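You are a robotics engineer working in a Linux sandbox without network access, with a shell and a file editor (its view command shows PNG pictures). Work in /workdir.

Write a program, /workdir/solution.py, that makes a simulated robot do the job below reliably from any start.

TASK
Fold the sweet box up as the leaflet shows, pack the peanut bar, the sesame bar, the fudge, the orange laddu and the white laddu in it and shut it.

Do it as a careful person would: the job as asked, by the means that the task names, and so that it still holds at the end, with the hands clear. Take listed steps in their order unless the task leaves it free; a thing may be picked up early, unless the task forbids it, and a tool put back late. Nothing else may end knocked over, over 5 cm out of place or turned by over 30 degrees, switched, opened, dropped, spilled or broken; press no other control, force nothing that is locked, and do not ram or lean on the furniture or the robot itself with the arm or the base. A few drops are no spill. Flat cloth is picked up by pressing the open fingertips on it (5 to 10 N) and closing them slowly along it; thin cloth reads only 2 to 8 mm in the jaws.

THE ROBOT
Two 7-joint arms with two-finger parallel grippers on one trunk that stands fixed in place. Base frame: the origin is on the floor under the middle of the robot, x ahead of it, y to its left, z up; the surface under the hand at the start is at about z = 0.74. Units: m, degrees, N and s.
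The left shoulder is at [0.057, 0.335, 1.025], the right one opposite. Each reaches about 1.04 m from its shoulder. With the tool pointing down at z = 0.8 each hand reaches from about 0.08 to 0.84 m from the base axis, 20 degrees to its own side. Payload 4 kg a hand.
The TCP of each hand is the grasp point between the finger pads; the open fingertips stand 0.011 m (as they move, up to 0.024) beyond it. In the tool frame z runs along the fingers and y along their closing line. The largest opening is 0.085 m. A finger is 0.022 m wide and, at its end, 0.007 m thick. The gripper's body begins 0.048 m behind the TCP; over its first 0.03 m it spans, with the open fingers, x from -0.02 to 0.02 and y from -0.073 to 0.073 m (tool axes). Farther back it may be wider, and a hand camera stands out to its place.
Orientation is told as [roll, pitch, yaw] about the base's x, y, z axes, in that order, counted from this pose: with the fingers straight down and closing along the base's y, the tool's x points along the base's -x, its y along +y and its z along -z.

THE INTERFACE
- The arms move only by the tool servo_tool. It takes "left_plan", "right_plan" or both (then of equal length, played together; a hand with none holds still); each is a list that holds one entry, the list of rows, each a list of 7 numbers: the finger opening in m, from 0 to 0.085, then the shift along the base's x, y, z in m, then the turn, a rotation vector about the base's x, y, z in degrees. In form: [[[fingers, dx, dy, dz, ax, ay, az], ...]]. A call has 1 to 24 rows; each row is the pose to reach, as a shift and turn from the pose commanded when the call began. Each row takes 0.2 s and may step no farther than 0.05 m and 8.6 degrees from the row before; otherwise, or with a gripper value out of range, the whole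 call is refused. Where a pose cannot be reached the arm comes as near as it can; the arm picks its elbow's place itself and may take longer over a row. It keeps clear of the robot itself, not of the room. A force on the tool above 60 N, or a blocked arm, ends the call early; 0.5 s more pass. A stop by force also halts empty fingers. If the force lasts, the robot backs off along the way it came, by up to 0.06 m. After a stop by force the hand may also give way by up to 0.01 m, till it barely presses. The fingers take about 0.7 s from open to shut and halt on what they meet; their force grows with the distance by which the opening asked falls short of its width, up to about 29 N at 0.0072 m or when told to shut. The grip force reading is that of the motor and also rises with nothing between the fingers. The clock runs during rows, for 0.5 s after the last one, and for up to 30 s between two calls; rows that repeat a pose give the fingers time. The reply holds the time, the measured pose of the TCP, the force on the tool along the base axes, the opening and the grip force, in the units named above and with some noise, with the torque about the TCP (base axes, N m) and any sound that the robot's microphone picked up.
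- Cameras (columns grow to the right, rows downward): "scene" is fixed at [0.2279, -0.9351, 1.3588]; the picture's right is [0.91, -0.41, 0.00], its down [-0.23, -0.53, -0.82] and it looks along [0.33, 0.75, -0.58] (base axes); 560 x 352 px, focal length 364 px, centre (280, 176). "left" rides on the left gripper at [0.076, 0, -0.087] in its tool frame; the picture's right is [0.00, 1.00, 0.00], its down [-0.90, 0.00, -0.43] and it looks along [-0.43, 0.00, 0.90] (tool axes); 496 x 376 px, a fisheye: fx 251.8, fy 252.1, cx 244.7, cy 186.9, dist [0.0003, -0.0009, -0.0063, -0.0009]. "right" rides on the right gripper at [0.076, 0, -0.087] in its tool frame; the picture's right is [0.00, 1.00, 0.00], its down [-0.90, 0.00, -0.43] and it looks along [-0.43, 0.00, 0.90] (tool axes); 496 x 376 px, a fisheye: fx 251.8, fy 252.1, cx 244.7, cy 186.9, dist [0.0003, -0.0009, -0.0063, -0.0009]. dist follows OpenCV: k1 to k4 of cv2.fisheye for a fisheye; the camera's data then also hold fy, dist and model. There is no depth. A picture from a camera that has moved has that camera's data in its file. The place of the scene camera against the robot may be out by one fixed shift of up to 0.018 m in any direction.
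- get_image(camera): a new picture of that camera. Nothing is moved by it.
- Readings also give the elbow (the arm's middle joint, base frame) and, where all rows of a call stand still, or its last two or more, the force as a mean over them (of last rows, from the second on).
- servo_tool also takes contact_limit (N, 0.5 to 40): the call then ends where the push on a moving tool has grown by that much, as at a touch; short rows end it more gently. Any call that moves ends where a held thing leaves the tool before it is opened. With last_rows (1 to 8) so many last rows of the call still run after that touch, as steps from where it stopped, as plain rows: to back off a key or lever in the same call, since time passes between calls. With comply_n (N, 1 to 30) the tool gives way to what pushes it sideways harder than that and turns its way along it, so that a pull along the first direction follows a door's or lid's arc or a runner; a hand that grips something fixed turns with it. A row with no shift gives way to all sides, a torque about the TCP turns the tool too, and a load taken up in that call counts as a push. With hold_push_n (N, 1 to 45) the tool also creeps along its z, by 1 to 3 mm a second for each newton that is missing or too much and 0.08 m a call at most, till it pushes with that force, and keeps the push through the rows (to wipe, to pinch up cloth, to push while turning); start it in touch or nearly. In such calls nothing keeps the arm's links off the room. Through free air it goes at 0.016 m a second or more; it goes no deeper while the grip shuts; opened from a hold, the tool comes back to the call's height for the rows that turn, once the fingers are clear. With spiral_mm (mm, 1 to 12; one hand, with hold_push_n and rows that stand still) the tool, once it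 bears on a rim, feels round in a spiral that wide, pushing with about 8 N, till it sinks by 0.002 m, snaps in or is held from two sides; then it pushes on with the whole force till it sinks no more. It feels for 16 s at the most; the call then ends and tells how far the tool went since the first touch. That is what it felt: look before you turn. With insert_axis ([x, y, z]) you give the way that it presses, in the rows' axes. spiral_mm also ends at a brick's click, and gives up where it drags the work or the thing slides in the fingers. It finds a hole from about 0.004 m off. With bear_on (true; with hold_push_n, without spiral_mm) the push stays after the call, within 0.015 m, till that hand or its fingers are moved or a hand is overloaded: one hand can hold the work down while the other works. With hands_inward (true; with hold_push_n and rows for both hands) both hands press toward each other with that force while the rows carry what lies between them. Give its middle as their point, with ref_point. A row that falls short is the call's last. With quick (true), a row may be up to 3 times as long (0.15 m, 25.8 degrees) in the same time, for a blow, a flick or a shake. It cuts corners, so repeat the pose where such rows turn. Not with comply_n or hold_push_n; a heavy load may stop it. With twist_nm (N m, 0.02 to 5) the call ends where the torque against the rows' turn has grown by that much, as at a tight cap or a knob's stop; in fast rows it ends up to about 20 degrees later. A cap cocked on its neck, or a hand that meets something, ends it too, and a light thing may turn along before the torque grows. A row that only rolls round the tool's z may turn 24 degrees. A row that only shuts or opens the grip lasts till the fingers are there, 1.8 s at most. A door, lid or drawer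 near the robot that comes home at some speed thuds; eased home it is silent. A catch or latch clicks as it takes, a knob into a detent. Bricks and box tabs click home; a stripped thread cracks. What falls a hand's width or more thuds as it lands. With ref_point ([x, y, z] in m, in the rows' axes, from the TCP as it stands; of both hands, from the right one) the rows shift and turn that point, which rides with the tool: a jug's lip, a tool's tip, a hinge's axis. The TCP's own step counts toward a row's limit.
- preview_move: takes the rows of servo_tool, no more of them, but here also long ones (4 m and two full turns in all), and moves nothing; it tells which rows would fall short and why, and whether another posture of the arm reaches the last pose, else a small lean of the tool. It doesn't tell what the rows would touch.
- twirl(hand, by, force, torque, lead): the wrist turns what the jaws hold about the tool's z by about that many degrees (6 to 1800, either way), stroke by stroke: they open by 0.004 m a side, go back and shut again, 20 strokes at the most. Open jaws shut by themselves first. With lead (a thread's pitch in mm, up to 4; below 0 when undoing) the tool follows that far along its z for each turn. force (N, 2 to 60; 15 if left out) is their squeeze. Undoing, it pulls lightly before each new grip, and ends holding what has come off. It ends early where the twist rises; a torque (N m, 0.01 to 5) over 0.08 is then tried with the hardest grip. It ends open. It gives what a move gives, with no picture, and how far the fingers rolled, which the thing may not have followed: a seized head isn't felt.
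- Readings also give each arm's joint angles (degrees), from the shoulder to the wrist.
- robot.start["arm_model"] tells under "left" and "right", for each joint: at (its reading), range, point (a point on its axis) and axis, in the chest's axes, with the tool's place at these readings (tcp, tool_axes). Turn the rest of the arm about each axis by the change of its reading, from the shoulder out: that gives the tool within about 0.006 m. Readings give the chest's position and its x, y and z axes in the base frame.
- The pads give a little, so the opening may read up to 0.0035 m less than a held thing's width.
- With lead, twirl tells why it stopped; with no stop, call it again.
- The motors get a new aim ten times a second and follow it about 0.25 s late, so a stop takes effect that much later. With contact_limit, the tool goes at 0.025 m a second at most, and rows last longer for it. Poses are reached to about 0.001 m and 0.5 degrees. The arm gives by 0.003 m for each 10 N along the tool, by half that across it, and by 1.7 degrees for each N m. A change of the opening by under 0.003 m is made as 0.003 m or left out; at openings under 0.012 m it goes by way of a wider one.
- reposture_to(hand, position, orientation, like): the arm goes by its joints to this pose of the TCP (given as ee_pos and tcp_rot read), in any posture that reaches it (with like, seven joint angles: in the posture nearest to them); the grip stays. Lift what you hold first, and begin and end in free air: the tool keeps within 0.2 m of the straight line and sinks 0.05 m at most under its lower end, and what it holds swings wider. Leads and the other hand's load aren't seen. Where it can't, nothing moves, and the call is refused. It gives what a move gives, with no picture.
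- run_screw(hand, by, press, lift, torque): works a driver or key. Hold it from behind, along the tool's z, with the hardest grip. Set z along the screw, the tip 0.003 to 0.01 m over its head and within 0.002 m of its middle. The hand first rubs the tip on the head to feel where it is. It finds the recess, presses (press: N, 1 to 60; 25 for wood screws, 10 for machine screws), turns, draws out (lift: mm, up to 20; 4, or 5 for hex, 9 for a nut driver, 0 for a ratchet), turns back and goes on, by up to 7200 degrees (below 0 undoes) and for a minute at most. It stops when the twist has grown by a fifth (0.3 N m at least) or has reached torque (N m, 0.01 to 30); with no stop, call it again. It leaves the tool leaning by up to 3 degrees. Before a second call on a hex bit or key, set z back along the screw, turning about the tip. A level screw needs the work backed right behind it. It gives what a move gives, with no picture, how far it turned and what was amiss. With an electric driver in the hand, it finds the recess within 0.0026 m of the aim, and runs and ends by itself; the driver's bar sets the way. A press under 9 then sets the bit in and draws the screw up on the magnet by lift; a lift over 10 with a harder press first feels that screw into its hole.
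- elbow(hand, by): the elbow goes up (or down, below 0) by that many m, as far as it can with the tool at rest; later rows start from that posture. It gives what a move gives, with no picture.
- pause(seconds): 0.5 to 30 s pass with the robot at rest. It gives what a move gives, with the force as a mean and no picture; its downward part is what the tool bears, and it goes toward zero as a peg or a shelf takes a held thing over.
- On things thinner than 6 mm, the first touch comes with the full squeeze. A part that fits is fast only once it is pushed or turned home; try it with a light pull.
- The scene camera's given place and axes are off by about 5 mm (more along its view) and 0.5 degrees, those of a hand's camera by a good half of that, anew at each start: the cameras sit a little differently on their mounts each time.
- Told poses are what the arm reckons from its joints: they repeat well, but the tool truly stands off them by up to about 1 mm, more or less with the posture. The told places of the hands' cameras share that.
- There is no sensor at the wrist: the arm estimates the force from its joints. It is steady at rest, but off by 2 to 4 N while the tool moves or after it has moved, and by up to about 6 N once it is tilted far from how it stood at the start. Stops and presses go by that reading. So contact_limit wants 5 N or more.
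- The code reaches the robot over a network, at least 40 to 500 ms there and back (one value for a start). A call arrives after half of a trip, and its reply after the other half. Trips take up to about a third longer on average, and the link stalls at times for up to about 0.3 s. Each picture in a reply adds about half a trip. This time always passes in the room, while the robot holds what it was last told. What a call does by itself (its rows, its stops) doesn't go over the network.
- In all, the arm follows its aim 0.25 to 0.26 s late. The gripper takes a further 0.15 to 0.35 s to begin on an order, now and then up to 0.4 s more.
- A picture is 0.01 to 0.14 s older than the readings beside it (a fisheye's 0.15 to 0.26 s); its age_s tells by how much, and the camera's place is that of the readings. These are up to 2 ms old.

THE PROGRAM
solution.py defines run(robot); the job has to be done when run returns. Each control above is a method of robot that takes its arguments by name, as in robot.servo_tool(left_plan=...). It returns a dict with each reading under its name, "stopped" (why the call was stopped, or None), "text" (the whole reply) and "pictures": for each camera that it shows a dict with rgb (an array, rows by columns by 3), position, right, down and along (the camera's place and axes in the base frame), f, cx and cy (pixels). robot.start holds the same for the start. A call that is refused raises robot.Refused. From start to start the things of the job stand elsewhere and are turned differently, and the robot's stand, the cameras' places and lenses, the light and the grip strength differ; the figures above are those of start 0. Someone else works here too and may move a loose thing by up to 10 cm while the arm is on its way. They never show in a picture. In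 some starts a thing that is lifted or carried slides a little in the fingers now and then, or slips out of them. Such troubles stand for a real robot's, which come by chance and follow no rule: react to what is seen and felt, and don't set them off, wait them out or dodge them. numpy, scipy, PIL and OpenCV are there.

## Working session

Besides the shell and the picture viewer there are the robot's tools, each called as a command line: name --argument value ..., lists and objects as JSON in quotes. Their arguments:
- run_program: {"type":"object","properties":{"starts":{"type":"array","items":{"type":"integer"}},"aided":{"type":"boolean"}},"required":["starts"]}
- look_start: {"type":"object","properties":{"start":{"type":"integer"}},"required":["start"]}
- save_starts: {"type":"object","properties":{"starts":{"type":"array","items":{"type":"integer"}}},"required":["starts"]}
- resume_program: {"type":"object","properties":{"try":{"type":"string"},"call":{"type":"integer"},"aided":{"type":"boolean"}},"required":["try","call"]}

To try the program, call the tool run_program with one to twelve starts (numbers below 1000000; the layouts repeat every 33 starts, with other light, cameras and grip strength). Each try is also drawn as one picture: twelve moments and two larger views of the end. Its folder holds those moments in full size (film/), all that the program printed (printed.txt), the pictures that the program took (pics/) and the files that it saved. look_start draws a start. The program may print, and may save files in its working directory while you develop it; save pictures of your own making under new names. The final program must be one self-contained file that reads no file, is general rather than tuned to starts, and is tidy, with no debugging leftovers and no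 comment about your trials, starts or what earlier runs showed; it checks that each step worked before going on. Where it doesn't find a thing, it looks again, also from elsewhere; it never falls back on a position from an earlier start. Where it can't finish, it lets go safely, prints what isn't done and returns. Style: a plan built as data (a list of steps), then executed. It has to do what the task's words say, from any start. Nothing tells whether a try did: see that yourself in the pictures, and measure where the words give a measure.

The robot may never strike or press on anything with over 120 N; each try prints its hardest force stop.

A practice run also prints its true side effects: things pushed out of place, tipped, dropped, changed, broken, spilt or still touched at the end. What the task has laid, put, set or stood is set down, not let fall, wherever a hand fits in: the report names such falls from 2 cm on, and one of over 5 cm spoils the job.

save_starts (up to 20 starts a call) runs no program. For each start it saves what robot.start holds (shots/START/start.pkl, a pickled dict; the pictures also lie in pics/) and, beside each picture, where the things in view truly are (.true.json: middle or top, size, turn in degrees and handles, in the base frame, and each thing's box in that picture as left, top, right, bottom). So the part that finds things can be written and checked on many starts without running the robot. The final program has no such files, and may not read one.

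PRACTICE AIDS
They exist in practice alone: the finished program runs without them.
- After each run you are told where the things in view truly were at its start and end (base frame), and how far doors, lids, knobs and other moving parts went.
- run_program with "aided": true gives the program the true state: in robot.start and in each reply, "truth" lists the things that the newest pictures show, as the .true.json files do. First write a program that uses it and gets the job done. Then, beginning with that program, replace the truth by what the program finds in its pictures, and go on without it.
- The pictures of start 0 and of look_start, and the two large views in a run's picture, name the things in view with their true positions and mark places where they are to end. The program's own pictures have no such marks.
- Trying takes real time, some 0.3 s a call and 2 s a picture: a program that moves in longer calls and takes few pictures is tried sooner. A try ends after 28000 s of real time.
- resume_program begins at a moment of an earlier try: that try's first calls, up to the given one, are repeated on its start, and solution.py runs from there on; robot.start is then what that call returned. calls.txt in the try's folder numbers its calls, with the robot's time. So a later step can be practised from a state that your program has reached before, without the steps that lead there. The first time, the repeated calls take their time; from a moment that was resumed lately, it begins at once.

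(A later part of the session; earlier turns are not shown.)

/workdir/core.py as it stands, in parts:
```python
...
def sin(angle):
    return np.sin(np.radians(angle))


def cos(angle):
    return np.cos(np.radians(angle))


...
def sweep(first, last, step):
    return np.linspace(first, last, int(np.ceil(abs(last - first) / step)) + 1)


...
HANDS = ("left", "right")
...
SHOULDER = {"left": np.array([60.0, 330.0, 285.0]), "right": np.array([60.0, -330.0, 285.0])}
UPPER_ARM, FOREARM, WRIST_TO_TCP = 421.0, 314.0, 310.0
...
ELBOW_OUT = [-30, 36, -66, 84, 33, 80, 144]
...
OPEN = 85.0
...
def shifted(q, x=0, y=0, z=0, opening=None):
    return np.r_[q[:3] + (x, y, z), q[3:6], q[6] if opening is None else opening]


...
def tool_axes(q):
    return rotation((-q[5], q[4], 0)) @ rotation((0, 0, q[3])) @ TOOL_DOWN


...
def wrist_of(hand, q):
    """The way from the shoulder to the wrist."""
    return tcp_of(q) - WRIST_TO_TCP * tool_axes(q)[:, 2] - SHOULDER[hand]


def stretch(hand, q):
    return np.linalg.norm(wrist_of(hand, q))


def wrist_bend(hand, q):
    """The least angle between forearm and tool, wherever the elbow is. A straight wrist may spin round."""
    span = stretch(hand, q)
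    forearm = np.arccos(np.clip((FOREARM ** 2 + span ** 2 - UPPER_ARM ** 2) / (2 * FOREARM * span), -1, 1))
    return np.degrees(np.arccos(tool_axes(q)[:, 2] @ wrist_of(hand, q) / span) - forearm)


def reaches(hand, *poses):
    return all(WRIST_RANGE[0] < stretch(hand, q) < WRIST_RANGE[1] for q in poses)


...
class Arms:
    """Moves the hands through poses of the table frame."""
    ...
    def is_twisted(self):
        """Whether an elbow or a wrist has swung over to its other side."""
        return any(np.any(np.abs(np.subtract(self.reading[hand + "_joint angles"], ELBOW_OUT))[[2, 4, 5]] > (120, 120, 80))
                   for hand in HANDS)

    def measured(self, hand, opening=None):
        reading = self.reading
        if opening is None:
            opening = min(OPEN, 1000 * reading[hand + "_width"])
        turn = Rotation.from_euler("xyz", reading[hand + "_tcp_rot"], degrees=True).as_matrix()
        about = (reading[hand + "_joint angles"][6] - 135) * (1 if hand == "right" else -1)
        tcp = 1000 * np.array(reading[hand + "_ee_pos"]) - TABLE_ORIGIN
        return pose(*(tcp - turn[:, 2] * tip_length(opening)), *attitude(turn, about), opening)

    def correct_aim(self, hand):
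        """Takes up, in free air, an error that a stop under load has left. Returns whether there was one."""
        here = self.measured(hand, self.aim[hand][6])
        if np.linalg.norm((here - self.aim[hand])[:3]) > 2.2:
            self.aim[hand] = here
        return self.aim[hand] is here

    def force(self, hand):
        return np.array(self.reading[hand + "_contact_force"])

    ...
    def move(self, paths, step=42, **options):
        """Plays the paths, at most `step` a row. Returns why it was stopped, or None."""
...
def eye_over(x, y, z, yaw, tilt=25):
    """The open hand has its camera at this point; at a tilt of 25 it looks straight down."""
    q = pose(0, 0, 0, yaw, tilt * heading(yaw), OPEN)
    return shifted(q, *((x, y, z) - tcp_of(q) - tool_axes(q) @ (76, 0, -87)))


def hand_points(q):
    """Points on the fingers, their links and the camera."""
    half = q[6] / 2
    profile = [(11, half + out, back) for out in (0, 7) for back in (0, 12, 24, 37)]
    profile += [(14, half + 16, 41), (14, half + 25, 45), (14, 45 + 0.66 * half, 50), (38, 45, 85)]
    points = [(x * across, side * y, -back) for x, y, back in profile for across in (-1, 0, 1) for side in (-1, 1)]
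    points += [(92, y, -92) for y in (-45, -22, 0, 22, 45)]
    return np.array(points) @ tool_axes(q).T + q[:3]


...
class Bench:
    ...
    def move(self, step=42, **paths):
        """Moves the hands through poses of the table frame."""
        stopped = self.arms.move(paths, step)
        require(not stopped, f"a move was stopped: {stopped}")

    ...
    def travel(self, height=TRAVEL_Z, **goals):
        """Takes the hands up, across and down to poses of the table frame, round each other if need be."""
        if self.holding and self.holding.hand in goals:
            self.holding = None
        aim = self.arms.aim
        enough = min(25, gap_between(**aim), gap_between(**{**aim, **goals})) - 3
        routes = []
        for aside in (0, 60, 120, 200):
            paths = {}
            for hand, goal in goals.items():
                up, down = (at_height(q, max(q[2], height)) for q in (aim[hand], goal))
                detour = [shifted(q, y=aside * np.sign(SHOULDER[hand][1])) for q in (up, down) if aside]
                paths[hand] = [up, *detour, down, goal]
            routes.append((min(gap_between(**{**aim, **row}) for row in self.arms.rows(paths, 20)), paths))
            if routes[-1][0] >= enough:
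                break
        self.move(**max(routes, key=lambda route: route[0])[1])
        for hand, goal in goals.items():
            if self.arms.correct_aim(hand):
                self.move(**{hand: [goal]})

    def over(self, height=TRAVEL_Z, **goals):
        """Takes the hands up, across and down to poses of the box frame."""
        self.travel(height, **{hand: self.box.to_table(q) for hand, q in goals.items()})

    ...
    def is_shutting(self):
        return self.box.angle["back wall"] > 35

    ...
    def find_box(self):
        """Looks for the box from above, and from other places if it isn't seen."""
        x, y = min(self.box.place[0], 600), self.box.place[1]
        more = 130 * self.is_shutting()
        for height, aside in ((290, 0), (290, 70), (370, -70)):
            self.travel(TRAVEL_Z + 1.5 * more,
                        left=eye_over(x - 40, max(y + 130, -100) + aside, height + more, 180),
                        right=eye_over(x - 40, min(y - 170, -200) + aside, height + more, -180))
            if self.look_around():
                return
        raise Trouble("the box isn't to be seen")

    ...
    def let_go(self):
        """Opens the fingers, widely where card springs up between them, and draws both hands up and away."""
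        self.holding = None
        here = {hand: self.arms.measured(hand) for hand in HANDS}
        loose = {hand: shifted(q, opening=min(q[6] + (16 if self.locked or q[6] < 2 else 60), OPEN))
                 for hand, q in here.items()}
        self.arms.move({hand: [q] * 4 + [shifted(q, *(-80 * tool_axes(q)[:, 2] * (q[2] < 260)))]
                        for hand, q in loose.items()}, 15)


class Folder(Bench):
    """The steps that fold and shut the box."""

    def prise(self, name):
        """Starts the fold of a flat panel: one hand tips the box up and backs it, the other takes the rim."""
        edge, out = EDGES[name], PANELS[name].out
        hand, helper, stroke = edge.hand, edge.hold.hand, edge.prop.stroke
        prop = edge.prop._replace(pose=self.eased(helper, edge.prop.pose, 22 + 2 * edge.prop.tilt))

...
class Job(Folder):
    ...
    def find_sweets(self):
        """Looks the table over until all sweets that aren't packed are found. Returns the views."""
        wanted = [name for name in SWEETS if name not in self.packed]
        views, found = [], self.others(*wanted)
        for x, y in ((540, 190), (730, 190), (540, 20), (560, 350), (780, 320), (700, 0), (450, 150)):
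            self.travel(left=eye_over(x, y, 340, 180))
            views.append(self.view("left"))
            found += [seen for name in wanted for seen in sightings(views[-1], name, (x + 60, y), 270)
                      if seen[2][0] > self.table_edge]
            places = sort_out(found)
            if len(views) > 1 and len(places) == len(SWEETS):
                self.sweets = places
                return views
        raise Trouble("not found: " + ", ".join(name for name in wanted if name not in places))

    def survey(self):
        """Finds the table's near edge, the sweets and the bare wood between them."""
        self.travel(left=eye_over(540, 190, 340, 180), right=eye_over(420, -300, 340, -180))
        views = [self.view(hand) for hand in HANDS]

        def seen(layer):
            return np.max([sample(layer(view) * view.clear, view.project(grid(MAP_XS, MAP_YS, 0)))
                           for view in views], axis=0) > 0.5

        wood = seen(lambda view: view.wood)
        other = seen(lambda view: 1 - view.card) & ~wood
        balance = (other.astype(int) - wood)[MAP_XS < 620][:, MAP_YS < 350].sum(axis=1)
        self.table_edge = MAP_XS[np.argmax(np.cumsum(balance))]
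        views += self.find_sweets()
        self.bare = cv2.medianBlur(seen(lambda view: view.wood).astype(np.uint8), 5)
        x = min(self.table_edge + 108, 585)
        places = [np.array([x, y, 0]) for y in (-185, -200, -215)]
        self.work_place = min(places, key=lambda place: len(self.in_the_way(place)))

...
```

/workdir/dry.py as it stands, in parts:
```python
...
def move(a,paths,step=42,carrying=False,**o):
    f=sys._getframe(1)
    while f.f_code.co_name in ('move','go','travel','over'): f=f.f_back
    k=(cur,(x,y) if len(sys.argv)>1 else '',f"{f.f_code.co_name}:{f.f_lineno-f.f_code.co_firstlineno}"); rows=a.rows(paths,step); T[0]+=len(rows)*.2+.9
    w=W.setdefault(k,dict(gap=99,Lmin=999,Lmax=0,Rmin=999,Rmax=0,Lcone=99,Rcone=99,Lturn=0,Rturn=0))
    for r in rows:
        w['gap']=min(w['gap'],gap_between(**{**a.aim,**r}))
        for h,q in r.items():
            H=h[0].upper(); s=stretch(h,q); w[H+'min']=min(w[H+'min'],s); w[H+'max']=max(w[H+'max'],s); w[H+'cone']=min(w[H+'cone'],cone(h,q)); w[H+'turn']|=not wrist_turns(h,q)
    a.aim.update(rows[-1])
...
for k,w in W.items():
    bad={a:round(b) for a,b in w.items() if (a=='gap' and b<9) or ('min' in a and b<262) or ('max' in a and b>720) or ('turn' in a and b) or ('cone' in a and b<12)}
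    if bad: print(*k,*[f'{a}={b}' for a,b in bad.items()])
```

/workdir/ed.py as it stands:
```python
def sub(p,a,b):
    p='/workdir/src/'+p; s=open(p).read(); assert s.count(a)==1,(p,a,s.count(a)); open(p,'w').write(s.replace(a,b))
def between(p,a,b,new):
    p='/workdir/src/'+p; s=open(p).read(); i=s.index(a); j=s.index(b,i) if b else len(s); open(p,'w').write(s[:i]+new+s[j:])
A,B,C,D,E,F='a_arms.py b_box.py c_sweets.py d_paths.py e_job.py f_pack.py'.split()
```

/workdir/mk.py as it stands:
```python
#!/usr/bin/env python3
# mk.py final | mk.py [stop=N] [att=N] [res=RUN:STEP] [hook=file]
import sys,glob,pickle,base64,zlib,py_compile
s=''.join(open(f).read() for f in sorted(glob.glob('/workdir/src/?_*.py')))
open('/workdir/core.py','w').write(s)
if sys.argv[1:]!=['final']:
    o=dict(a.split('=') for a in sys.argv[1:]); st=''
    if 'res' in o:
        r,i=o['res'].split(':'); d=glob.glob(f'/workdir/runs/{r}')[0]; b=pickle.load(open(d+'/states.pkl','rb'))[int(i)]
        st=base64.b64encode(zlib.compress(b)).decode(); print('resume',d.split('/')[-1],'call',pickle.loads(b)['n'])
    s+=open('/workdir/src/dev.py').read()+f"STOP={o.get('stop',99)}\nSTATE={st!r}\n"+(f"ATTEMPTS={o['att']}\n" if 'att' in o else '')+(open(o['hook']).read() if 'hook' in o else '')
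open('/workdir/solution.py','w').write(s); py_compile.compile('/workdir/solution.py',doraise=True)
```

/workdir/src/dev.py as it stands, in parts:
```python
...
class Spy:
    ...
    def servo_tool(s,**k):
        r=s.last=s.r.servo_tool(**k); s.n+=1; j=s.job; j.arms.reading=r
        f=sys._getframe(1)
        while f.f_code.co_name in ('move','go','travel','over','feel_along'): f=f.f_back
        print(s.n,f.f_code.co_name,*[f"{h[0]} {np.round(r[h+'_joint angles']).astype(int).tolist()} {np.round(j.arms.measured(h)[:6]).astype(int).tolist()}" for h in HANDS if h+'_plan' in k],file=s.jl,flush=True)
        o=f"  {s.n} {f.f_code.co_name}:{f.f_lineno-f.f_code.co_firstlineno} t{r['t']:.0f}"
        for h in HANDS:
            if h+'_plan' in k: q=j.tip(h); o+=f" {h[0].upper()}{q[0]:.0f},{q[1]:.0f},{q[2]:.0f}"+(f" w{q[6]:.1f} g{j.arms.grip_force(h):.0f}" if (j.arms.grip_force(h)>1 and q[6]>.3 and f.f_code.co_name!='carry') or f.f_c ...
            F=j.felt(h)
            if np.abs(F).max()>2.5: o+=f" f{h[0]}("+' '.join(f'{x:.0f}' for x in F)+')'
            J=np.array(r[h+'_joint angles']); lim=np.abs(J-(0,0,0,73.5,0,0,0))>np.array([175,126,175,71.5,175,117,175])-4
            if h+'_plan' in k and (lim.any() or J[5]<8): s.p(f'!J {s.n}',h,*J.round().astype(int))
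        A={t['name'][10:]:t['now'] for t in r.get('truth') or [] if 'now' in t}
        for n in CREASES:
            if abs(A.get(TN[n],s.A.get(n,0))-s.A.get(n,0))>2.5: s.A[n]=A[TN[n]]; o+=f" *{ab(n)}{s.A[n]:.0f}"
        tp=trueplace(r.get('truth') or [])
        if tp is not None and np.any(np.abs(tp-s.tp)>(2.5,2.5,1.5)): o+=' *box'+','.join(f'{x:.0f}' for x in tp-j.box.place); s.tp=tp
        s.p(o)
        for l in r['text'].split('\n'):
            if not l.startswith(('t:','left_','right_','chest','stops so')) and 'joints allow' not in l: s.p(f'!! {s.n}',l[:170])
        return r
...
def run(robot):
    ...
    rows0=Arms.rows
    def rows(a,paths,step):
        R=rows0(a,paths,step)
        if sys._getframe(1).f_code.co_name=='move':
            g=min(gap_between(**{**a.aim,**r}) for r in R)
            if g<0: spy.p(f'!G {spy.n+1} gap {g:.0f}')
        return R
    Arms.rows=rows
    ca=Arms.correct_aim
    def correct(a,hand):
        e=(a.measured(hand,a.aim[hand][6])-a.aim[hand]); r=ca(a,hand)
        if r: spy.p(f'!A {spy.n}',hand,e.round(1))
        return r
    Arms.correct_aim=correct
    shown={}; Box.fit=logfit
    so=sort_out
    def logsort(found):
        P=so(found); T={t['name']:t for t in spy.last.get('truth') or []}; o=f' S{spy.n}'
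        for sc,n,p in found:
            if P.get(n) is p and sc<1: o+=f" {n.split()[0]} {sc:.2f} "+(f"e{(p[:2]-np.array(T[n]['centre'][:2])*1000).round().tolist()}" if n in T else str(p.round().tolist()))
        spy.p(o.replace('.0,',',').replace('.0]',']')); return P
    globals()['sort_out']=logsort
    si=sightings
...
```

```bash
cd /workdir && python3 - <<'E'
from ed import *
between(A,'def wrist_bend','def reaches','''def corner(side, other_side, opposite):
    """The angle between two sides of a triangle."""
    return np.degrees(np.arccos(np.clip((side ** 2 + other_side ** 2 - opposite ** 2) / (2 * side * other_side), -1, 1)))


def wrist_bend(hand, q):
    """The least angle between forearm and tool, wherever the elbow is. A straight wrist may spin round."""
    span = stretch(hand, q)
    return np.degrees(np.arccos(tool_axes(q)[:, 2] @ wrist_of(hand, q) / span)) - corner(FOREARM, span, UPPER_ARM)


def shoulder_bend(hand, q):
    """The least angle of the upper arm from upright, wherever the elbow is. An upright one may spin round."""
    span = stretch(hand, q)
    return np.degrees(np.arccos(wrist_of(hand, q)[2] / span)) - corner(UPPER_ARM, span, FOREARM)


''')
between(A,'    def correct_aim','    def force(','''    def settle(self, hand):
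        """Takes up, in free air, an error that a stop under load has left in the aim."""
        goal = self.aim[hand]
        for at_rest in (False, True):
            here = self.measured(hand, goal[6])
            if np.linalg.norm((here - goal)[:3]) > 2.2:
                self.aim[hand] = here if at_rest else goal
                self.move({hand: [goal] * 2})

''')
between(A,'        """Whether an elbow or a wrist','    def measured','''        """Whether a shoulder, an elbow or a wrist has swung over to its other side."""
        strayed = np.abs(np.subtract([self.reading[hand + "_joint angles"] for hand in HANDS], ELBOW_OUT))
        return np.any(strayed[:, [1, 2, 4, 5]] > (66, 120, 120, 80))

''')
between(E,'        for hand, goal in goals.items():\n            if self.arms.correct_aim','    def over(','''        for hand in goals:
            self.arms.settle(hand)

''')
sub(E,'[up, *detour, down, goal]','[up, *detour, down, goal, goal]')
sub(E,'return self.box.angle["back wall"] > 35','return bool(self.box.angle["back wall"] > 35)')
sub(E,'left=eye_over(x - 40, max(y + 130, -100) + aside, height + more, 180)','left=looking_at("left", x - 40, max(y + 130, -100) + aside, height + more)')
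sub(E,'right=eye_over(x - 40, min(y - 170, -200) + aside, height + more, -180)','right=looking_at("right", x - 40, min(y - 170, -200) + aside, height + more)')
between(E,'        here = {hand: self.arms.measured(hand) for hand in HANDS}','class Folder','''        paths = {}
        for hand in HANDS:
            q = self.arms.measured(hand)
            q[6] = min(q[6] + (16 if self.locked or q[6] < 2 else 60), OPEN)
            away = shifted(q, *(-80 * tool_axes(q)[:, 2]))
            paths[hand] = [q] * 4 + [away if q[2] < 260 and shoulder_bend(hand, away) > 8 else q]
        self.arms.move(paths, 15)


''')
sub(D,'def hand_points(q):','''def looking_at(hand, x, y, z):
    """The open hand looks at a spot of the table from this height, as straight down as its shoulder allows."""
    yaw = 180 * np.sign(SHOULDER[hand][1])
    poses = [eye_over(x + z * sin(slant) / cos(slant), y, z, yaw, 25 - slant) for slant in sweep(0, 30, 2)]
    return next((q for q in poses if shoulder_bend(hand, q) > 12), poses[-1])


def hand_points(q):''')
sub(F,'self.travel(left=eye_over(x, y, 340, 180))','self.travel(left=looking_at("left", x, y, 340))')
sub(F,'self.travel(left=eye_over(540, 190, 340, 180), right=eye_over(420, -300, 340, -180))','self.travel(left=looking_at("left", 540, 190, 340), right=looking_at("right", 420, -300, 330))')
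between('dev.py','    ca=Arms.correct_aim','    shown={}','')
sub('dev.py',"(lim.any() or J[5]<8)","(lim.any() or J[5]<8 or J[1]<8)")
s=open('dry.py').read()
s=s.replace("Lturn=0,Rturn=0","Lturn=0,Rturn=0,Lsh=99,Rsh=99").replace("w[H+'turn']|=","w[H+'sh']=min(w[H+'sh'],shoulder_bend(h,q)); w[H+'turn']|=").replace("or ('cone' in a","or ('sh' in a and b<12) or ('cone' in a")
open('dry.py','w').write(s)
E
./mk.py && python3 dry.py 2>&1 | tail -30; python3 - <<'E'
import sys; sys.path.insert(0,'/workdir')
from core import *
np.set_printoptions(suppress=True,precision=0)
for a in [("left",540,190,340),("left",560,350,340),("left",450,150,340),("right",420,-300,330),("right",438,-370,290),("right",438,-370,420),("right",438,-440,500),("left",438,-70,500),("left",560,-170,500),("left",560,-170,370)]:
    q=looking_at(*a); print(a,q,round(shoulder_bend(a[0],q)),round(wrist_bend(a[0],q)),round(stretch(a[0],q)))
E
```

```text
time [352.50000000000006]
4  hold:7 Lcone=11
4  fold_up:12 Rcone=1
4  fold_up:13 Rcone=2
5  prise:20 Lcone=11
5  prise:23 Lcone=11
9  roll_over:13 Lmax=721
9  roll_in:9 Lmax=722
9  roll_in:19 Rcone=8
9  roll_in:21 Lmax=727
10  hold:7 Lmax=727
12  draw_near:2 Lmax=727
12  draw_near:7 Lmax=721
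13  fold_up:12 Rcone=7
13  fold_up:13 Rcone=8
23  feel_along:2 gap=9
('left', 540, 190, 340) [513. 190. 219. 180. -25.   0.  85.] 13 31 413
('left', 560, 350, 340) [540. 350. 220. 180. -23.   0.  85.] 13 32 424
('left', 450, 150, 340) [462. 150. 225. 180. -15.   0.  85.] 13 46 444
('right', 420, -300, 330) [ 464. -300.  223. -180.   -7.   -0.   85.] 13 54 447
('right', 438, -370, 290) [ 454. -370.  179. -180.  -11.   -0.   85.] 13 39 396
('right', 438, -370, 420) [ 511. -370.  313. -180.   -7.   -0.   85.] 15 72 540
('right', 438, -440, 500) [ 522. -440.  391. -180.   -9.   -0.   85.] 15 84 601
('left', 438, -70, 500) [411. -70. 379. 180. -25.   0.  85.] 19 73 595
('left', 560, -170, 500) [ 533. -170.  379.  180.  -25.    0.   85.] 46 91 715
('left', 560, -170, 370) [ 533. -170.  249.  180.  -25.    0.   85.] 44 66 655
```

run_program --starts '[1,3,4,6,8,9,10,12]' --aided true

```text
start 1: the program ran to its end; ended at 672 s after 353 calls; force stops 0; side effects: none; picture: runs/069_start1/film.png
truly, at the start (base frame, m): sweet box middle [0.596, -0.326, 0.741], turned 172.0 degrees; peanut bar middle [0.62, 0.061, 0.75], turned 104.0 degrees; sweet box inside top [0.596, -0.328, 0.743], turned 172.0 degrees; sesame bar middle [0.528, 0.067, 0.75], turned -9.0 degrees; fudge middle [0.634, 0.146, 0.751], turned 8.0 degrees; orange laddu middle [0.517, 0.189, 0.756], turned -37.0 degrees; white laddu middle [0.756, 0.044, 0.756], turned -58.0 degrees; sweet box right front ear middle [0.496, -0.189, 0.741], turned to -0.0 degrees (shut 90.0, open 0.0); sweet box right side middle [0.48, -0.31, 0.741], turned to 0.0 degrees (shut 90.0, open 0.0); sweet box front wall middle [0.612, -0.205, 0.741], turned to -0.0 degrees (shut 90.0, open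 0.0); sweet box wall top middle [0.616, -0.177, 0.741], turned to -0.0 degrees (shut 90.0, open 0.0); sweet box inner wall middle [0.62, -0.148, 0.741], turned to 0.0 degrees (shut 90.0, open 0.0); sweet box right back ear middle [0.463, -0.431, 0.741], turned to 0.0 degrees (shut 90.0, open 0.0); sweet box left front ear middle [0.728, -0.221, 0.741], turned to -0.0 degrees (shut 90.0, open 0.0); sweet box back wall middle [0.579, -0.447, 0.741], turned to -0.0 degrees (shut 90.0, open 0.0); sweet box left side middle [0.712, -0.342, 0.741], turned to 0.0 degrees (shut 90.0, open 0.0)
truly, at the end (base frame, m): sweet box inside top [0.515, -0.166, 0.743], turned 179.0 degrees; sweet box wall top middle [0.516, -0.071, 0.793], turned to 78.3 degrees (shut 90.0, open 0.0); sweet box front wall middle [0.516, -0.068, 0.767], turned to 89.6 degrees (shut 90.0, open 0.0); sweet box inner wall middle [0.516, -0.075, 0.769], turned to 100.7 degrees (shut 90.0, open 0.0); sweet box lid flap middle [0.516, -0.079, 0.768], turned to 86.6 degrees (shut 90.0, open 0.0); sweet box back wall middle [0.514, -0.262, 0.767], turned to 87.8 degrees (shut 90.0, open 0.0); sweet box lid middle [0.515, -0.171, 0.791], turned to 93.2 degrees (shut 90.0, open 0.0); sweet box right lid wing middle [0.428, -0.168, 0.771], turned to 91.5 degrees (shut 90.0, open 0.0); sweet box right side middle [0.423, -0.164, 0.767], turned to 89.4 degrees (shut 90.0, open 0.0); sweet box left lid wing middle [0.602, -0.169, 0.771], turned to 90.1 degrees (shut 90.0, open 0.0); sweet box left side middle [0.607, -0.165, 0.767], turned to 89.4 degrees (shut 90.0, open 0.0); leaflet middle [0.905, -0.363, 0.873], turned -88.0 degrees
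truly, parts that move: sweet box right front ear turns from 90 (shut) to 0 (open) degrees: -0 at the start, -78.9 to 134 on the way, 89.6 at the end; sweet box right side turns from 90 (shut) to 0 (open) degrees: 0 at the start, 0 to 161.5 on the way, 89.4 at the end; sweet box front wall turns from 90 (shut) to 0 (open) degrees: -0 at the start, -0 to 92.1 on the way, 89.6 at the end; sweet box wall top turns from 90 (shut) to 0 (open) degrees: -0 at the start, -0 to 81.3 on the way, 78.3 at the end; sweet box inner wall turns from 90 (shut) to 0 (open) degrees: 0 at the start, 0 to 120.6 on the way, 100.7 at the end; sweet box right back ear turns from 90 (shut) to 0 (open) degrees: 0 at the start, -78.9 to 172 on the way, 89.5 at the end; sweet box left front ear turns from 90 (shut) to 0 (open) degrees: -0 at the start, -74.8 to 133.1 on the way, 89.6 at the end; sweet box back wall turns from 90 (shut) to 0 (open) degrees: -0 at the start, -0.6 to 90.5 on the way, 87.8 at the end

start 3: the program ran to its end; ended at 526 s after 340 calls; force stops 0; side effects: none; picture: runs/069_start3/film.png
truly, at the start (base frame, m): sweet box middle [0.57, -0.239, 0.741], turned 172.0 degrees; peanut bar middle [0.498, 0.151, 0.75], turned -3.0 degrees; sweet box inside top [0.57, -0.241, 0.743], turned 172.0 degrees; sesame bar middle [0.698, 0.043, 0.75], turned 9.0 degrees; fudge middle [0.813, -0.026, 0.751], turned 92.0 degrees; orange laddu middle [0.601, 0.072, 0.756], turned 17.0 degrees; white laddu middle [0.5, 0.028, 0.756], turned 155.0 degrees; sweet box right side middle [0.454, -0.223, 0.741], turned to 0.0 degrees (shut 90.0, open 0.0); sweet box right front ear middle [0.472, -0.101, 0.741], turned to -0.0 degrees (shut 90.0, open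 0.0); sweet box right back ear middle [0.437, -0.343, 0.741], turned to 0.0 degrees (shut 90.0, open 0.0); sweet box front wall middle [0.588, -0.118, 0.741], turned to -0.0 degrees (shut 90.0, open 0.0); sweet box back wall middle [0.552, -0.36, 0.741], turned to -0.0 degrees (shut 90.0, open 0.0); sweet box wall top middle [0.592, -0.09, 0.741], turned to -0.0 degrees (shut 90.0, open 0.0); sweet box inner wall middle [0.596, -0.062, 0.741], turned to 0.0 degrees (shut 90.0, open 0.0); sweet box left side middle [0.686, -0.256, 0.741], turned to 0.0 degrees (shut 90.0, open 0.0); sweet box left front ear middle [0.703, -0.135, 0.741], turned to -0.0 degrees (shut 90.0, open 0.0)
truly, at the end (base frame, m): sweet box inside top [0.518, -0.16, 0.743], turned -180.0 degrees; sweet box wall top middle [0.518, -0.065, 0.793], turned to 79.0 degrees (shut 90.0, open 0.0); sweet box front wall middle [0.518, -0.062, 0.767], turned to 89.6 degrees (shut 90.0, open 0.0); sweet box inner wall middle [0.518, -0.069, 0.769], turned to 100.1 degrees (shut 90.0, open 0.0); sweet box lid flap middle [0.518, -0.074, 0.769], turned to 86.5 degrees (shut 90.0, open 0.0); sweet box back wall middle [0.518, -0.256, 0.767], turned to 87.6 degrees (shut 90.0, open 0.0); sweet box lid middle [0.518, -0.166, 0.791], turned to 93.3 degrees (shut 90.0, open 0.0); sweet box right lid wing middle [0.431, -0.163, 0.771], turned to 90.8 degrees (shut 90.0, open 0.0); sweet box right side middle [0.426, -0.159, 0.767], turned to 89.4 degrees (shut 90.0, open 0.0); sweet box left lid wing middle [0.605, -0.162, 0.771], turned to 88.4 degrees (shut 90.0, open 0.0); sweet box left side middle [0.61, -0.158, 0.767], turned to 89.4 degrees (shut 90.0, open 0.0)
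truly, parts that move: sweet box right side turns from 90 (shut) to 0 (open) degrees: 0 at the start, 0 to 161.4 on the way, 89.4 at the end; sweet box right front ear turns from 90 (shut) to 0 (open) degrees: -0 at the start, -78.9 to 132.7 on the way, 89.6 at the end; sweet box right back ear turns from 90 (shut) to 0 (open) degrees: 0 at the start, -78.9 to 172 on the way, 89.7 at the end; sweet box front wall turns from 90 (shut) to 0 (open) degrees: -0 at the start, -0 to 91.9 on the way, 89.6 at the end; sweet box back wall turns from 90 (shut) to 0 (open) degrees: -0 at the start, -1.3 to 90.5 on the way, 87.6 at the end; sweet box wall top turns from 90 (shut) to 0 (open) degrees: -0 at the start, -0 to 81.7 on the way, 79 at the end; sweet box inner wall turns from 90 (shut) to 0 (open) degrees: 0 at the start, 0 to 121 on the way, 100.1 at the end; sweet box left side turns from 90 (shut) to 0 (open) degrees: 0 at the start, 0 to 160.9 on the way, 89.4 at the end

start 4: the program ran to its end; ended at 616 s after 353 calls; force stops 0; side effects: none; picture: runs/069_start4/film.png
truly, at the start (base frame, m): sweet box middle [0.665, -0.069, 0.741], turned 158.0 degrees; peanut bar middle [0.685, 0.198, 0.75], turned 87.0 degrees; sweet box inside top [0.665, -0.07, 0.743], turned 158.0 degrees; sesame bar middle [0.669, 0.347, 0.75], turned 55.0 degrees; fudge middle [0.535, 0.15, 0.751], turned 1.0 degrees; orange laddu middle [0.59, 0.221, 0.756], turned 112.0 degrees; white laddu middle [0.777, 0.311, 0.756], turned 127.0 degrees; sweet box right back ear middle [0.512, -0.139, 0.741], turned to 0.0 degrees (shut 90.0, open 0.0); sweet box right side middle [0.556, -0.026, 0.741], turned to 0.0 degrees (shut 90.0, open 0.0); sweet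 box right lid wing middle [0.477, -0.255, 0.741], turned to 0.0 degrees (shut 90.0, open 0.0); sweet box back wall middle [0.621, -0.183, 0.741], turned to -0.0 degrees (shut 90.0, open 0.0); sweet box right front ear middle [0.602, 0.088, 0.741], turned to -0.0 degrees (shut 90.0, open 0.0); sweet box lid middle [0.578, -0.291, 0.741], turned to 0.0 degrees (shut 90.0, open 0.0); sweet box front wall middle [0.71, 0.045, 0.741], turned to -0.0 degrees (shut 90.0, open 0.0); sweet box wall top middle [0.721, 0.072, 0.741], turned to -0.0 degrees (shut 90.0, open 0.0); sweet box left back ear middle [0.73, -0.225, 0.741], turned to 0.0 degrees (shut 90.0, open 0.0)
truly, at the end (base frame, m): sweet box inside top [0.565, -0.108, 0.743], turned 180.0 degrees; sweet box wall top middle [0.565, -0.013, 0.793], turned to 77.4 degrees (shut 90.0, open 0.0); sweet box front wall middle [0.565, -0.01, 0.767], turned to 89.6 degrees (shut 90.0, open 0.0); sweet box inner wall middle [0.565, -0.017, 0.769], turned to 101.6 degrees (shut 90.0, open 0.0); sweet box lid flap middle [0.565, -0.021, 0.769], turned to 87.1 degrees (shut 90.0, open 0.0); sweet box back wall middle [0.565, -0.204, 0.767], turned to 87.9 degrees (shut 90.0, open 0.0); sweet box lid middle [0.565, -0.114, 0.791], turned to 92.8 degrees (shut 90.0, open 0.0); sweet box right lid wing middle [0.478, -0.11, 0.771], turned to 90.1 degrees (shut 90.0, open 0.0); sweet box right side middle [0.473, -0.107, 0.767], turned to 89.3 degrees (shut 90.0, open 0.0); sweet box left lid wing middle [0.652, -0.111, 0.771], turned to 89.2 degrees (shut 90.0, open 0.0); sweet box left side middle [0.657, -0.107, 0.767], turned to 89.3 degrees (shut 90.0, open 0.0)
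truly, parts that move: sweet box right back ear turns from 90 (shut) to 0 (open) degrees: 0 at the start, -78.9 to 172 on the way, 89.5 at the end; sweet box right side turns from 90 (shut) to 0 (open) degrees: 0 at the start, 0 to 161.4 on the way, 89.3 at the end; sweet box right lid wing turns from 90 (shut) to 0 (open) degrees: 0 at the start, 0 to 167.4 on the way, 90.1 at the end; sweet box back wall turns from 90 (shut) to 0 (open) degrees: -0 at the start, -1.3 to 90.5 on the way, 87.9 at the end; sweet box right front ear turns from 90 (shut) to 0 (open) degrees: -0 at the start, -78.9 to 133.3 on the way, 89.6 at the end; sweet box lid turns from 90 (shut) to 0 (open) degrees: 0 at the start, -1.1 to 92.8 on the way, 92.8 at the end; sweet box front wall turns from 90 (shut) to 0 (open) degrees: -0 at the start, -0 to 91.6 on the way, 89.6 at the end; sweet box wall top turns from 90 (shut) to 0 (open) degrees: -0 at the start, -0 to 80.3 on the way, 77.4 at the end

start 6: the program ran to its end; ended at 740 s after 420 calls; force stops 0; side effects: wj peanut was dropped, not set down; peanut bar was let fall 6 cm into its place; picture: runs/069_start6/film.png
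truly, at the start (base frame, m): sweet box middle [0.632, -0.28, 0.741], turned 166.0 degrees; peanut bar middle [0.779, 0.12, 0.75], turned -14.0 degrees; sweet box inside top [0.632, -0.281, 0.743], turned 166.0 degrees; sesame bar middle [0.544, 0.156, 0.75], turned 136.0 degrees; fudge middle [0.58, -0.016, 0.751], turned -50.0 degrees; orange laddu middle [0.454, -0.078, 0.756], turned -30.0 degrees; white laddu middle [0.71, 0.001, 0.756], turned -29.0 degrees; sweet box right side middle [0.518, -0.252, 0.741], turned to 0.0 degrees (shut 90.0, open 0.0); sweet box right front ear middle [0.548, -0.133, 0.741], turned to -0.0 degrees (shut 90.0, open 0.0); sweet box right back ear middle [0.489, -0.37, 0.741], turned to 0.0 degrees (shut 90.0, open 0.0); sweet box front wall middle [0.661, -0.161, 0.741], turned to -0.0 degrees (shut 90.0, open 0.0); sweet box wall top middle [0.668, -0.133, 0.741], turned to -0.0 degrees (shut 90.0, open 0.0); sweet box inner wall middle [0.675, -0.105, 0.741], turned to 0.0 degrees (shut 90.0, open 0.0); sweet box back wall middle [0.603, -0.398, 0.741], turned to -0.0 degrees (shut 90.0, open 0.0); sweet box right lid wing middle [0.47, -0.49, 0.741], turned to 0.0 degrees (shut 90.0, open 0.0)
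truly, at the end (base frame, m): sweet box middle [0.52, -0.157, 0.741], turned 180.0 degrees; peanut bar middle [0.57, -0.172, 0.753], turned -4.0 degrees; sweet box inside top [0.52, -0.159, 0.743], turned 180.0 degrees; sesame bar middle [0.49, -0.195, 0.753], turned -180.0 degrees; fudge middle [0.52, -0.11, 0.754], turned -90.0 degrees; orange laddu middle [0.468, -0.113, 0.759], turned 12.0 degrees; white laddu middle [0.676, 0.017, 0.756], turned -16.0 degrees; sweet box left front ear middle [0.583, -0.064, 0.768], turned to 89.6 degrees (shut 90.0, open 0.0); sweet box wall top middle [0.52, -0.064, 0.793], turned to 77.4 degrees (shut 90.0, open 0.0); sweet box lid flap middle [0.519, -0.47, 0.866], turned to 45.5 degrees (shut 90.0, open 0.0); sweet box front wall middle [0.52, -0.06, 0.767], turned to 89.6 degrees (shut 90.0, open 0.0); sweet box inner wall middle [0.52, -0.067, 0.769], turned to 101.6 degrees (shut 90.0, open 0.0); sweet box left side middle [0.612, -0.157, 0.767], turned to 88.6 degrees (shut 90.0, open 0.0); sweet box right lid wing middle [0.434, -0.376, 0.825], turned to 95.8 degrees (shut 90.0, open 0.0); sweet box left lid wing middle [0.606, -0.376, 0.825], turned to 90.0 degrees (shut 90.0, open 0.0); sweet box lid middle [0.519, -0.381, 0.805], turned to -1.2 degrees (shut 90.0, open 0.0)
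truly, parts that move: sweet box right side turns from 90 (shut) to 0 (open) degrees: 0 at the start, 0 to 160.7 on the way, 88.6 at the end; sweet box right front ear turns from 90 (shut) to 0 (open) degrees: -0 at the start, -75.3 to 132.1 on the way, 89.6 at the end; sweet box right back ear turns from 90 (shut) to 0 (open) degrees: 0 at the start, -75.2 to 172 on the way, 89.4 at the end; sweet box front wall turns from 90 (shut) to 0 (open) degrees: -0 at the start, -0 to 92.1 on the way, 89.6 at the end; sweet box wall top turns from 90 (shut) to 0 (open) degrees: -0 at the start, -0 to 80.3 on the way, 77.4 at the end; sweet box inner wall turns from 90 (shut) to 0 (open) degrees: 0 at the start, 0 to 120.3 on the way, 101.6 at the end; sweet box back wall turns from 90 (shut) to 0 (open) degrees: -0 at the start, -1.2 to 27.3 on the way, 27.3 at the end; sweet box right lid wing turns from 90 (shut) to 0 (open) degrees: 0 at the start, 0 to 172 on the way, 95.8 at the end

start 8: the program ran to its end; ended at 548 s after 344 calls; force stops 0; side effects: none; picture: runs/069_start8/film.png
truly, at the start (base frame, m): sweet box middle [0.621, -0.279, 0.741], turned -165.0 degrees; peanut bar middle [0.556, 0.202, 0.75], turned -46.0 degrees; sweet box inside top [0.621, -0.281, 0.743], turned -165.0 degrees; sesame bar middle [0.851, 0.179, 0.75], turned -44.0 degrees; fudge middle [0.542, 0.027, 0.751], turned -146.0 degrees; orange laddu middle [0.658, 0.17, 0.756], turned -67.0 degrees; white laddu middle [0.707, 0.003, 0.756], turned -107.0 degrees; sweet box right side middle [0.508, -0.31, 0.741], turned to 0.0 degrees (shut 90.0, open 0.0); sweet box right front ear middle [0.475, -0.192, 0.741], turned to -0.0 degrees (shut 90.0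, open 0.0); sweet box right back ear middle [0.54, -0.428, 0.741], turned to 0.0 degrees (shut 90.0, open 0.0); sweet box front wall middle [0.588, -0.161, 0.741], turned to -0.0 degrees (shut 90.0, open 0.0); sweet box inner wall middle [0.573, -0.106, 0.741], turned to 0.0 degrees (shut 90.0, open 0.0); sweet box wall top middle [0.581, -0.134, 0.741], turned to -0.0 degrees (shut 90.0, open 0.0); sweet box back wall middle [0.653, -0.397, 0.741], turned to -0.0 degrees (shut 90.0, open 0.0); sweet box left side middle [0.734, -0.248, 0.741], turned to 0.0 degrees (shut 90.0, open 0.0); sweet box left front ear middle [0.701, -0.13, 0.741], turned to -0.0 degrees (shut 90.0, open 0.0)
truly, at the end (base frame, m): sweet box inside top [0.571, -0.151, 0.743], turned 180.0 degrees; sweet box wall top middle [0.571, -0.056, 0.793], turned to 78.1 degrees (shut 90.0, open 0.0); sweet box front wall middle [0.571, -0.053, 0.767], turned to 89.6 degrees (shut 90.0, open 0.0); sweet box inner wall middle [0.571, -0.06, 0.769], turned to 101.0 degrees (shut 90.0, open 0.0); sweet box lid flap middle [0.571, -0.064, 0.769], turned to 87.9 degrees (shut 90.0, open 0.0); sweet box back wall middle [0.57, -0.247, 0.767], turned to 88.7 degrees (shut 90.0, open 0.0); sweet box lid middle [0.571, -0.156, 0.791], turned to 92.1 degrees (shut 90.0, open 0.0); sweet box right lid wing middle [0.484, -0.152, 0.771], turned to 90.1 degrees (shut 90.0, open 0.0); sweet box right side middle [0.479, -0.149, 0.767], turned to 89.3 degrees (shut 90.0, open 0.0); sweet box left lid wing middle [0.658, -0.153, 0.771], turned to 89.2 degrees (shut 90.0, open 0.0); sweet box left side middle [0.662, -0.15, 0.767], turned to 89.3 degrees (shut 90.0, open 0.0)
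truly, parts that move: sweet box right side turns from 90 (shut) to 0 (open) degrees: 0 at the start, 0 to 161.5 on the way, 89.3 at the end; sweet box right front ear turns from 90 (shut) to 0 (open) degrees: -0 at the start, -78.9 to 133.3 on the way, 89.6 at the end; sweet box right back ear turns from 90 (shut) to 0 (open) degrees: 0 at the start, -78.9 to 172 on the way, 89.5 at the end; sweet box front wall turns from 90 (shut) to 0 (open) degrees: -0 at the start, -0 to 92.2 on the way, 89.6 at the end; sweet box inner wall turns from 90 (shut) to 0 (open) degrees: 0 at the start, 0 to 120.5 on the way, 101 at the end; sweet box wall top turns from 90 (shut) to 0 (open) degrees: -0 at the start, -0 to 80.9 on the way, 78.1 at the end; sweet box back wall turns from 90 (shut) to 0 (open) degrees: -0 at the start, -1 to 90.5 on the way, 88.7 at the end; sweet box left side turns from 90 (shut) to 0 (open) degrees: 0 at the start, 0 to 160.5 on the way, 89.3 at the end

start 9: the program ran to its end; ended at 541 s after 334 calls; force stops 0; side effects: none; picture: runs/069_start9/film.png
truly, at the start (base frame, m): sweet box middle [0.543, -0.111, 0.741], turned 157.0 degrees; peanut bar middle [0.653, 0.105, 0.75], turned 82.0 degrees; sweet box inside top [0.542, -0.113, 0.743], turned 157.0 degrees; sesame bar middle [0.664, 0.295, 0.75], turned -155.0 degrees; fudge middle [0.434, 0.195, 0.751], turned -75.0 degrees; orange laddu middle [0.549, 0.164, 0.756], turned 31.0 degrees; white laddu middle [0.552, 0.249, 0.756], turned 147.0 degrees; sweet box back wall middle [0.495, -0.224, 0.741], turned to -0.0 degrees (shut 90.0, open 0.0); sweet box right back ear middle [0.388, -0.177, 0.741], turned to 0.0 degrees (shut 90.0, open 0.0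); sweet box left back ear middle [0.603, -0.27, 0.741], turned to 0.0 degrees (shut 90.0, open 0.0); sweet box right side middle [0.435, -0.065, 0.741], turned to 0.0 degrees (shut 90.0, open 0.0); sweet box left side middle [0.651, -0.158, 0.741], turned to 0.0 degrees (shut 90.0, open 0.0); sweet box lid middle [0.449, -0.331, 0.741], turned to 0.0 degrees (shut 90.0, open 0.0); sweet box right lid wing middle [0.349, -0.292, 0.741], turned to 0.0 degrees (shut 90.0, open 0.0); sweet box left lid wing middle [0.546, -0.377, 0.741], turned to 0.0 degrees (shut 90.0, open 0.0); sweet box front wall middle [0.591, 0.001, 0.741], turned to -0.0 degrees (shut 90.0, open 0.0)
truly, at the end (base frame, m): sweet box inside top [0.469, -0.203, 0.743], turned 180.0 degrees; sweet box wall top middle [0.469, -0.108, 0.793], turned to 79.1 degrees (shut 90.0, open 0.0); sweet box front wall middle [0.469, -0.104, 0.767], turned to 89.6 degrees (shut 90.0, open 0.0); sweet box inner wall middle [0.469, -0.111, 0.769], turned to 100.0 degrees (shut 90.0, open 0.0); sweet box lid flap middle [0.469, -0.115, 0.768], turned to 87.7 degrees (shut 90.0, open 0.0); sweet box back wall middle [0.468, -0.298, 0.767], turned to 88.7 degrees (shut 90.0, open 0.0); sweet box lid middle [0.469, -0.207, 0.791], turned to 92.4 degrees (shut 90.0, open 0.0); sweet box right lid wing middle [0.382, -0.204, 0.771], turned to 91.7 degrees (shut 90.0, open 0.0); sweet box right side middle [0.377, -0.201, 0.767], turned to 89.4 degrees (shut 90.0, open 0.0); sweet box left lid wing middle [0.556, -0.205, 0.771], turned to 89.0 degrees (shut 90.0, open 0.0); sweet box left side middle [0.56, -0.202, 0.767], turned to 89.4 degrees (shut 90.0, open 0.0); leaflet middle [0.843, -0.27, 0.873], turned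 -95.0 degrees
truly, parts that move: sweet box back wall turns from 90 (shut) to 0 (open) degrees: -0 at the start, -0.8 to 90.5 on the way, 88.7 at the end; sweet box right back ear turns from 90 (shut) to 0 (open) degrees: 0 at the start, -78.9 to 172 on the way, 89.5 at the end; sweet box left back ear turns from 90 (shut) to 0 (open) degrees: 0 at the start, -78.9 to 172 on the way, 89.5 at the end; sweet box right side turns from 90 (shut) to 0 (open) degrees: 0 at the start, 0 to 161.5 on the way, 89.4 at the end; sweet box left side turns from 90 (shut) to 0 (open) degrees: 0 at the start, 0 to 161.3 on the way, 89.4 at the end; sweet box lid turns from 90 (shut) to 0 (open) degrees: 0 at the start, -1.2 to 92.4 on the way, 92.4 at the end; sweet box right lid wing turns from 90 (shut) to 0 (open) degrees: 0 at the start, 0 to 172 on the way, 91.7 at the end; sweet box left lid wing turns from 90 (shut) to 0 (open) degrees: 0 at the start, 0 to 172 on the way, 89 at the end

start 10: the program ran to its end; ended at 573 s after 344 calls; force stops 0; side effects: none; picture: runs/069_start10/film.png
truly, at the start (base frame, m): sweet box middle [0.51, -0.29, 0.741], turned 168.0 degrees; peanut bar middle [0.495, 0.019, 0.75], turned 86.0 degrees; sweet box inside top [0.51, -0.292, 0.743], turned 168.0 degrees; sesame bar middle [0.512, 0.112, 0.75], turned -128.0 degrees; fudge middle [0.699, 0.222, 0.751], turned 127.0 degrees; orange laddu middle [0.516, 0.235, 0.756], turned 58.0 degrees; white laddu middle [0.629, 0.105, 0.756], turned 23.0 degrees; sweet box right side middle [0.395, -0.266, 0.741], turned to -0.0 degrees (shut 90.0, open 0.0); sweet box front wall middle [0.535, -0.171, 0.741], turned to -0.0 degrees (shut 90.0, open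 0.0); sweet box right front ear middle [0.421, -0.146, 0.741], turned to -0.0 degrees (shut 90.0, open 0.0); sweet box wall top middle [0.541, -0.142, 0.741], turned to -0.0 degrees (shut 90.0, open 0.0); sweet box back wall middle [0.485, -0.41, 0.741], turned to -0.0 degrees (shut 90.0, open 0.0); sweet box left side middle [0.625, -0.315, 0.741], turned to 0.0 degrees (shut 90.0, open 0.0); sweet box right back ear middle [0.37, -0.385, 0.741], turned to 0.0 degrees (shut 90.0, open 0.0); sweet box inner wall middle [0.547, -0.115, 0.741], turned to 0.0 degrees (shut 90.0, open 0.0); sweet box left front ear middle [0.65, -0.195, 0.741], turned to -0.0 degrees (shut 90.0, open 0.0)
truly, at the end (base frame, m): sweet box inside top [0.472, -0.204, 0.743], turned 180.0 degrees; sweet box wall top middle [0.473, -0.109, 0.793], turned to 78.7 degrees (shut 90.0, open 0.0); sweet box front wall middle [0.473, -0.106, 0.767], turned to 89.6 degrees (shut 90.0, open 0.0); sweet box inner wall middle [0.473, -0.113, 0.769], turned to 100.3 degrees (shut 90.0, open 0.0); sweet box lid flap middle [0.473, -0.117, 0.768], turned to 88.0 degrees (shut 90.0, open 0.0); sweet box back wall middle [0.471, -0.299, 0.767], turned to 88.9 degrees (shut 90.0, open 0.0); sweet box lid middle [0.472, -0.208, 0.791], turned to 92.1 degrees (shut 90.0, open 0.0); sweet box right lid wing middle [0.385, -0.205, 0.771], turned to 91.3 degrees (shut 90.0, open 0.0); sweet box right side middle [0.38, -0.202, 0.767], turned to 89.3 degrees (shut 90.0, open 0.0); sweet box left lid wing middle [0.559, -0.206, 0.771], turned to 90.0 degrees (shut 90.0, open 0.0); sweet box left side middle [0.564, -0.203, 0.767], turned to 89.3 degrees (shut 90.0, open 0.0); leaflet middle [0.835, -0.208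, 0.873], turned -91.0 degrees
truly, parts that move: sweet box right side turns from 90 (shut) to 0 (open) degrees: -0 at the start, -0 to 161.5 on the way, 89.3 at the end; sweet box front wall turns from 90 (shut) to 0 (open) degrees: -0 at the start, -0 to 91.6 on the way, 89.6 at the end; sweet box right front ear turns from 90 (shut) to 0 (open) degrees: -0 at the start, -78.3 to 132.3 on the way, 89.6 at the end; sweet box wall top turns from 90 (shut) to 0 (open) degrees: -0 at the start, -0 to 81.8 on the way, 78.7 at the end; sweet box back wall turns from 90 (shut) to 0 (open) degrees: -0 at the start, -0.8 to 90.5 on the way, 88.9 at the end; sweet box left side turns from 90 (shut) to 0 (open) degrees: 0 at the start, 0 to 161.3 on the way, 89.3 at the end; sweet box right back ear turns from 90 (shut) to 0 (open) degrees: 0 at the start, -78.3 to 172 on the way, 89.5 at the end; sweet box inner wall turns from 90 (shut) to 0 (open) degrees: 0 at the start, 0 to 120.6 on the way, 100.3 at the end

start 12: the program ran to its end; ended at 562 s after 353 calls; force stops 0; side effects: none; picture: runs/069_start12/film.png
truly, at the start (base frame, m): sweet box middle [0.61, -0.121, 0.741], turned -166.0 degrees; peanut bar middle [0.764, 0.16, 0.75], turned 173.0 degrees; sweet box inside top [0.61, -0.123, 0.743], turned -166.0 degrees; sesame bar middle [0.612, 0.336, 0.75], turned 102.0 degrees; fudge middle [0.662, 0.15, 0.751], turned 88.0 degrees; orange laddu middle [0.57, 0.168, 0.756], turned -120.0 degrees; white laddu middle [0.795, 0.31, 0.756], turned -38.0 degrees; sweet box right side middle [0.496, -0.15, 0.741], turned to 0.0 degrees (shut 90.0, open 0.0); sweet box right front ear middle [0.466, -0.031, 0.741], turned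 to -0.0 degrees (shut 90.0, open 0.0); sweet box front wall middle [0.579, -0.002, 0.741], turned to -0.0 degrees (shut 90.0, open 0.0); sweet box right back ear middle [0.526, -0.268, 0.741], turned to 0.0 degrees (shut 90.0, open 0.0); sweet box wall top middle [0.572, 0.025, 0.741], turned to -0.0 degrees (shut 90.0, open 0.0); sweet box inner wall middle [0.565, 0.053, 0.741], turned to 0.0 degrees (shut 90.0, open 0.0); sweet box back wall middle [0.64, -0.239, 0.741], turned to -0.0 degrees (shut 90.0, open 0.0); sweet box left side middle [0.723, -0.092, 0.741], turned to 0.0 degrees (shut 90.0, open 0.0); sweet box left front ear middle [0.693, 0.027, 0.741], turned to -0.0 degrees (shut 90.0, open 0.0)
truly, at the end (base frame, m): sweet box inside top [0.566, -0.11, 0.743], turned 179.0 degrees; sweet box wall top middle [0.567, -0.015, 0.793], turned to 77.8 degrees (shut 90.0, open 0.0); sweet box front wall middle [0.567, -0.012, 0.767], turned to 89.6 degrees (shut 90.0, open 0.0); sweet box inner wall middle [0.567, -0.019, 0.769], turned to 101.2 degrees (shut 90.0, open 0.0); sweet box lid flap middle [0.567, -0.023, 0.768], turned to 88.2 degrees (shut 90.0, open 0.0); sweet box back wall middle [0.565, -0.206, 0.767], turned to 89.1 degrees (shut 90.0, open 0.0); sweet box lid middle [0.566, -0.114, 0.791], turned to 91.9 degrees (shut 90.0, open 0.0); sweet box right lid wing middle [0.479, -0.11, 0.771], turned to 89.9 degrees (shut 90.0, open 0.0); sweet box right side middle [0.474, -0.108, 0.767], turned to 89.3 degrees (shut 90.0, open 0.0); sweet box left lid wing middle [0.653, -0.112, 0.771], turned to 89.1 degrees (shut 90.0, open 0.0); sweet box left side middle [0.658, -0.109, 0.767], turned to 89.3 degrees (shut 90.0, open 0.0); leaflet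 middle [0.923, -0.04, 0.873], turned -95.0 degrees
truly, parts that move: sweet box right side turns from 90 (shut) to 0 (open) degrees: 0 at the start, 0 to 161.4 on the way, 89.3 at the end; sweet box right front ear turns from 90 (shut) to 0 (open) degrees: -0 at the start, -78.9 to 133 on the way, 89.6 at the end; sweet box front wall turns from 90 (shut) to 0 (open) degrees: -0 at the start, -0 to 91.8 on the way, 89.6 at the end; sweet box right back ear turns from 90 (shut) to 0 (open) degrees: 0 at the start, -78.9 to 172 on the way, 89.5 at the end; sweet box wall top turns from 90 (shut) to 0 (open) degrees: -0 at the start, -0 to 80.3 on the way, 77.8 at the end; sweet box inner wall turns from 90 (shut) to 0 (open) degrees: 0 at the start, 0 to 117.1 on the way, 101.2 at the end; sweet box back wall turns from 90 (shut) to 0 (open) degrees: -0 at the start, -1.5 to 90.5 on the way, 89.1 at the end; sweet box left side turns from 90 (shut) to 0 (open) degrees: 0 at the start, 0 to 160.8 on the way, 89.3 at the end
```

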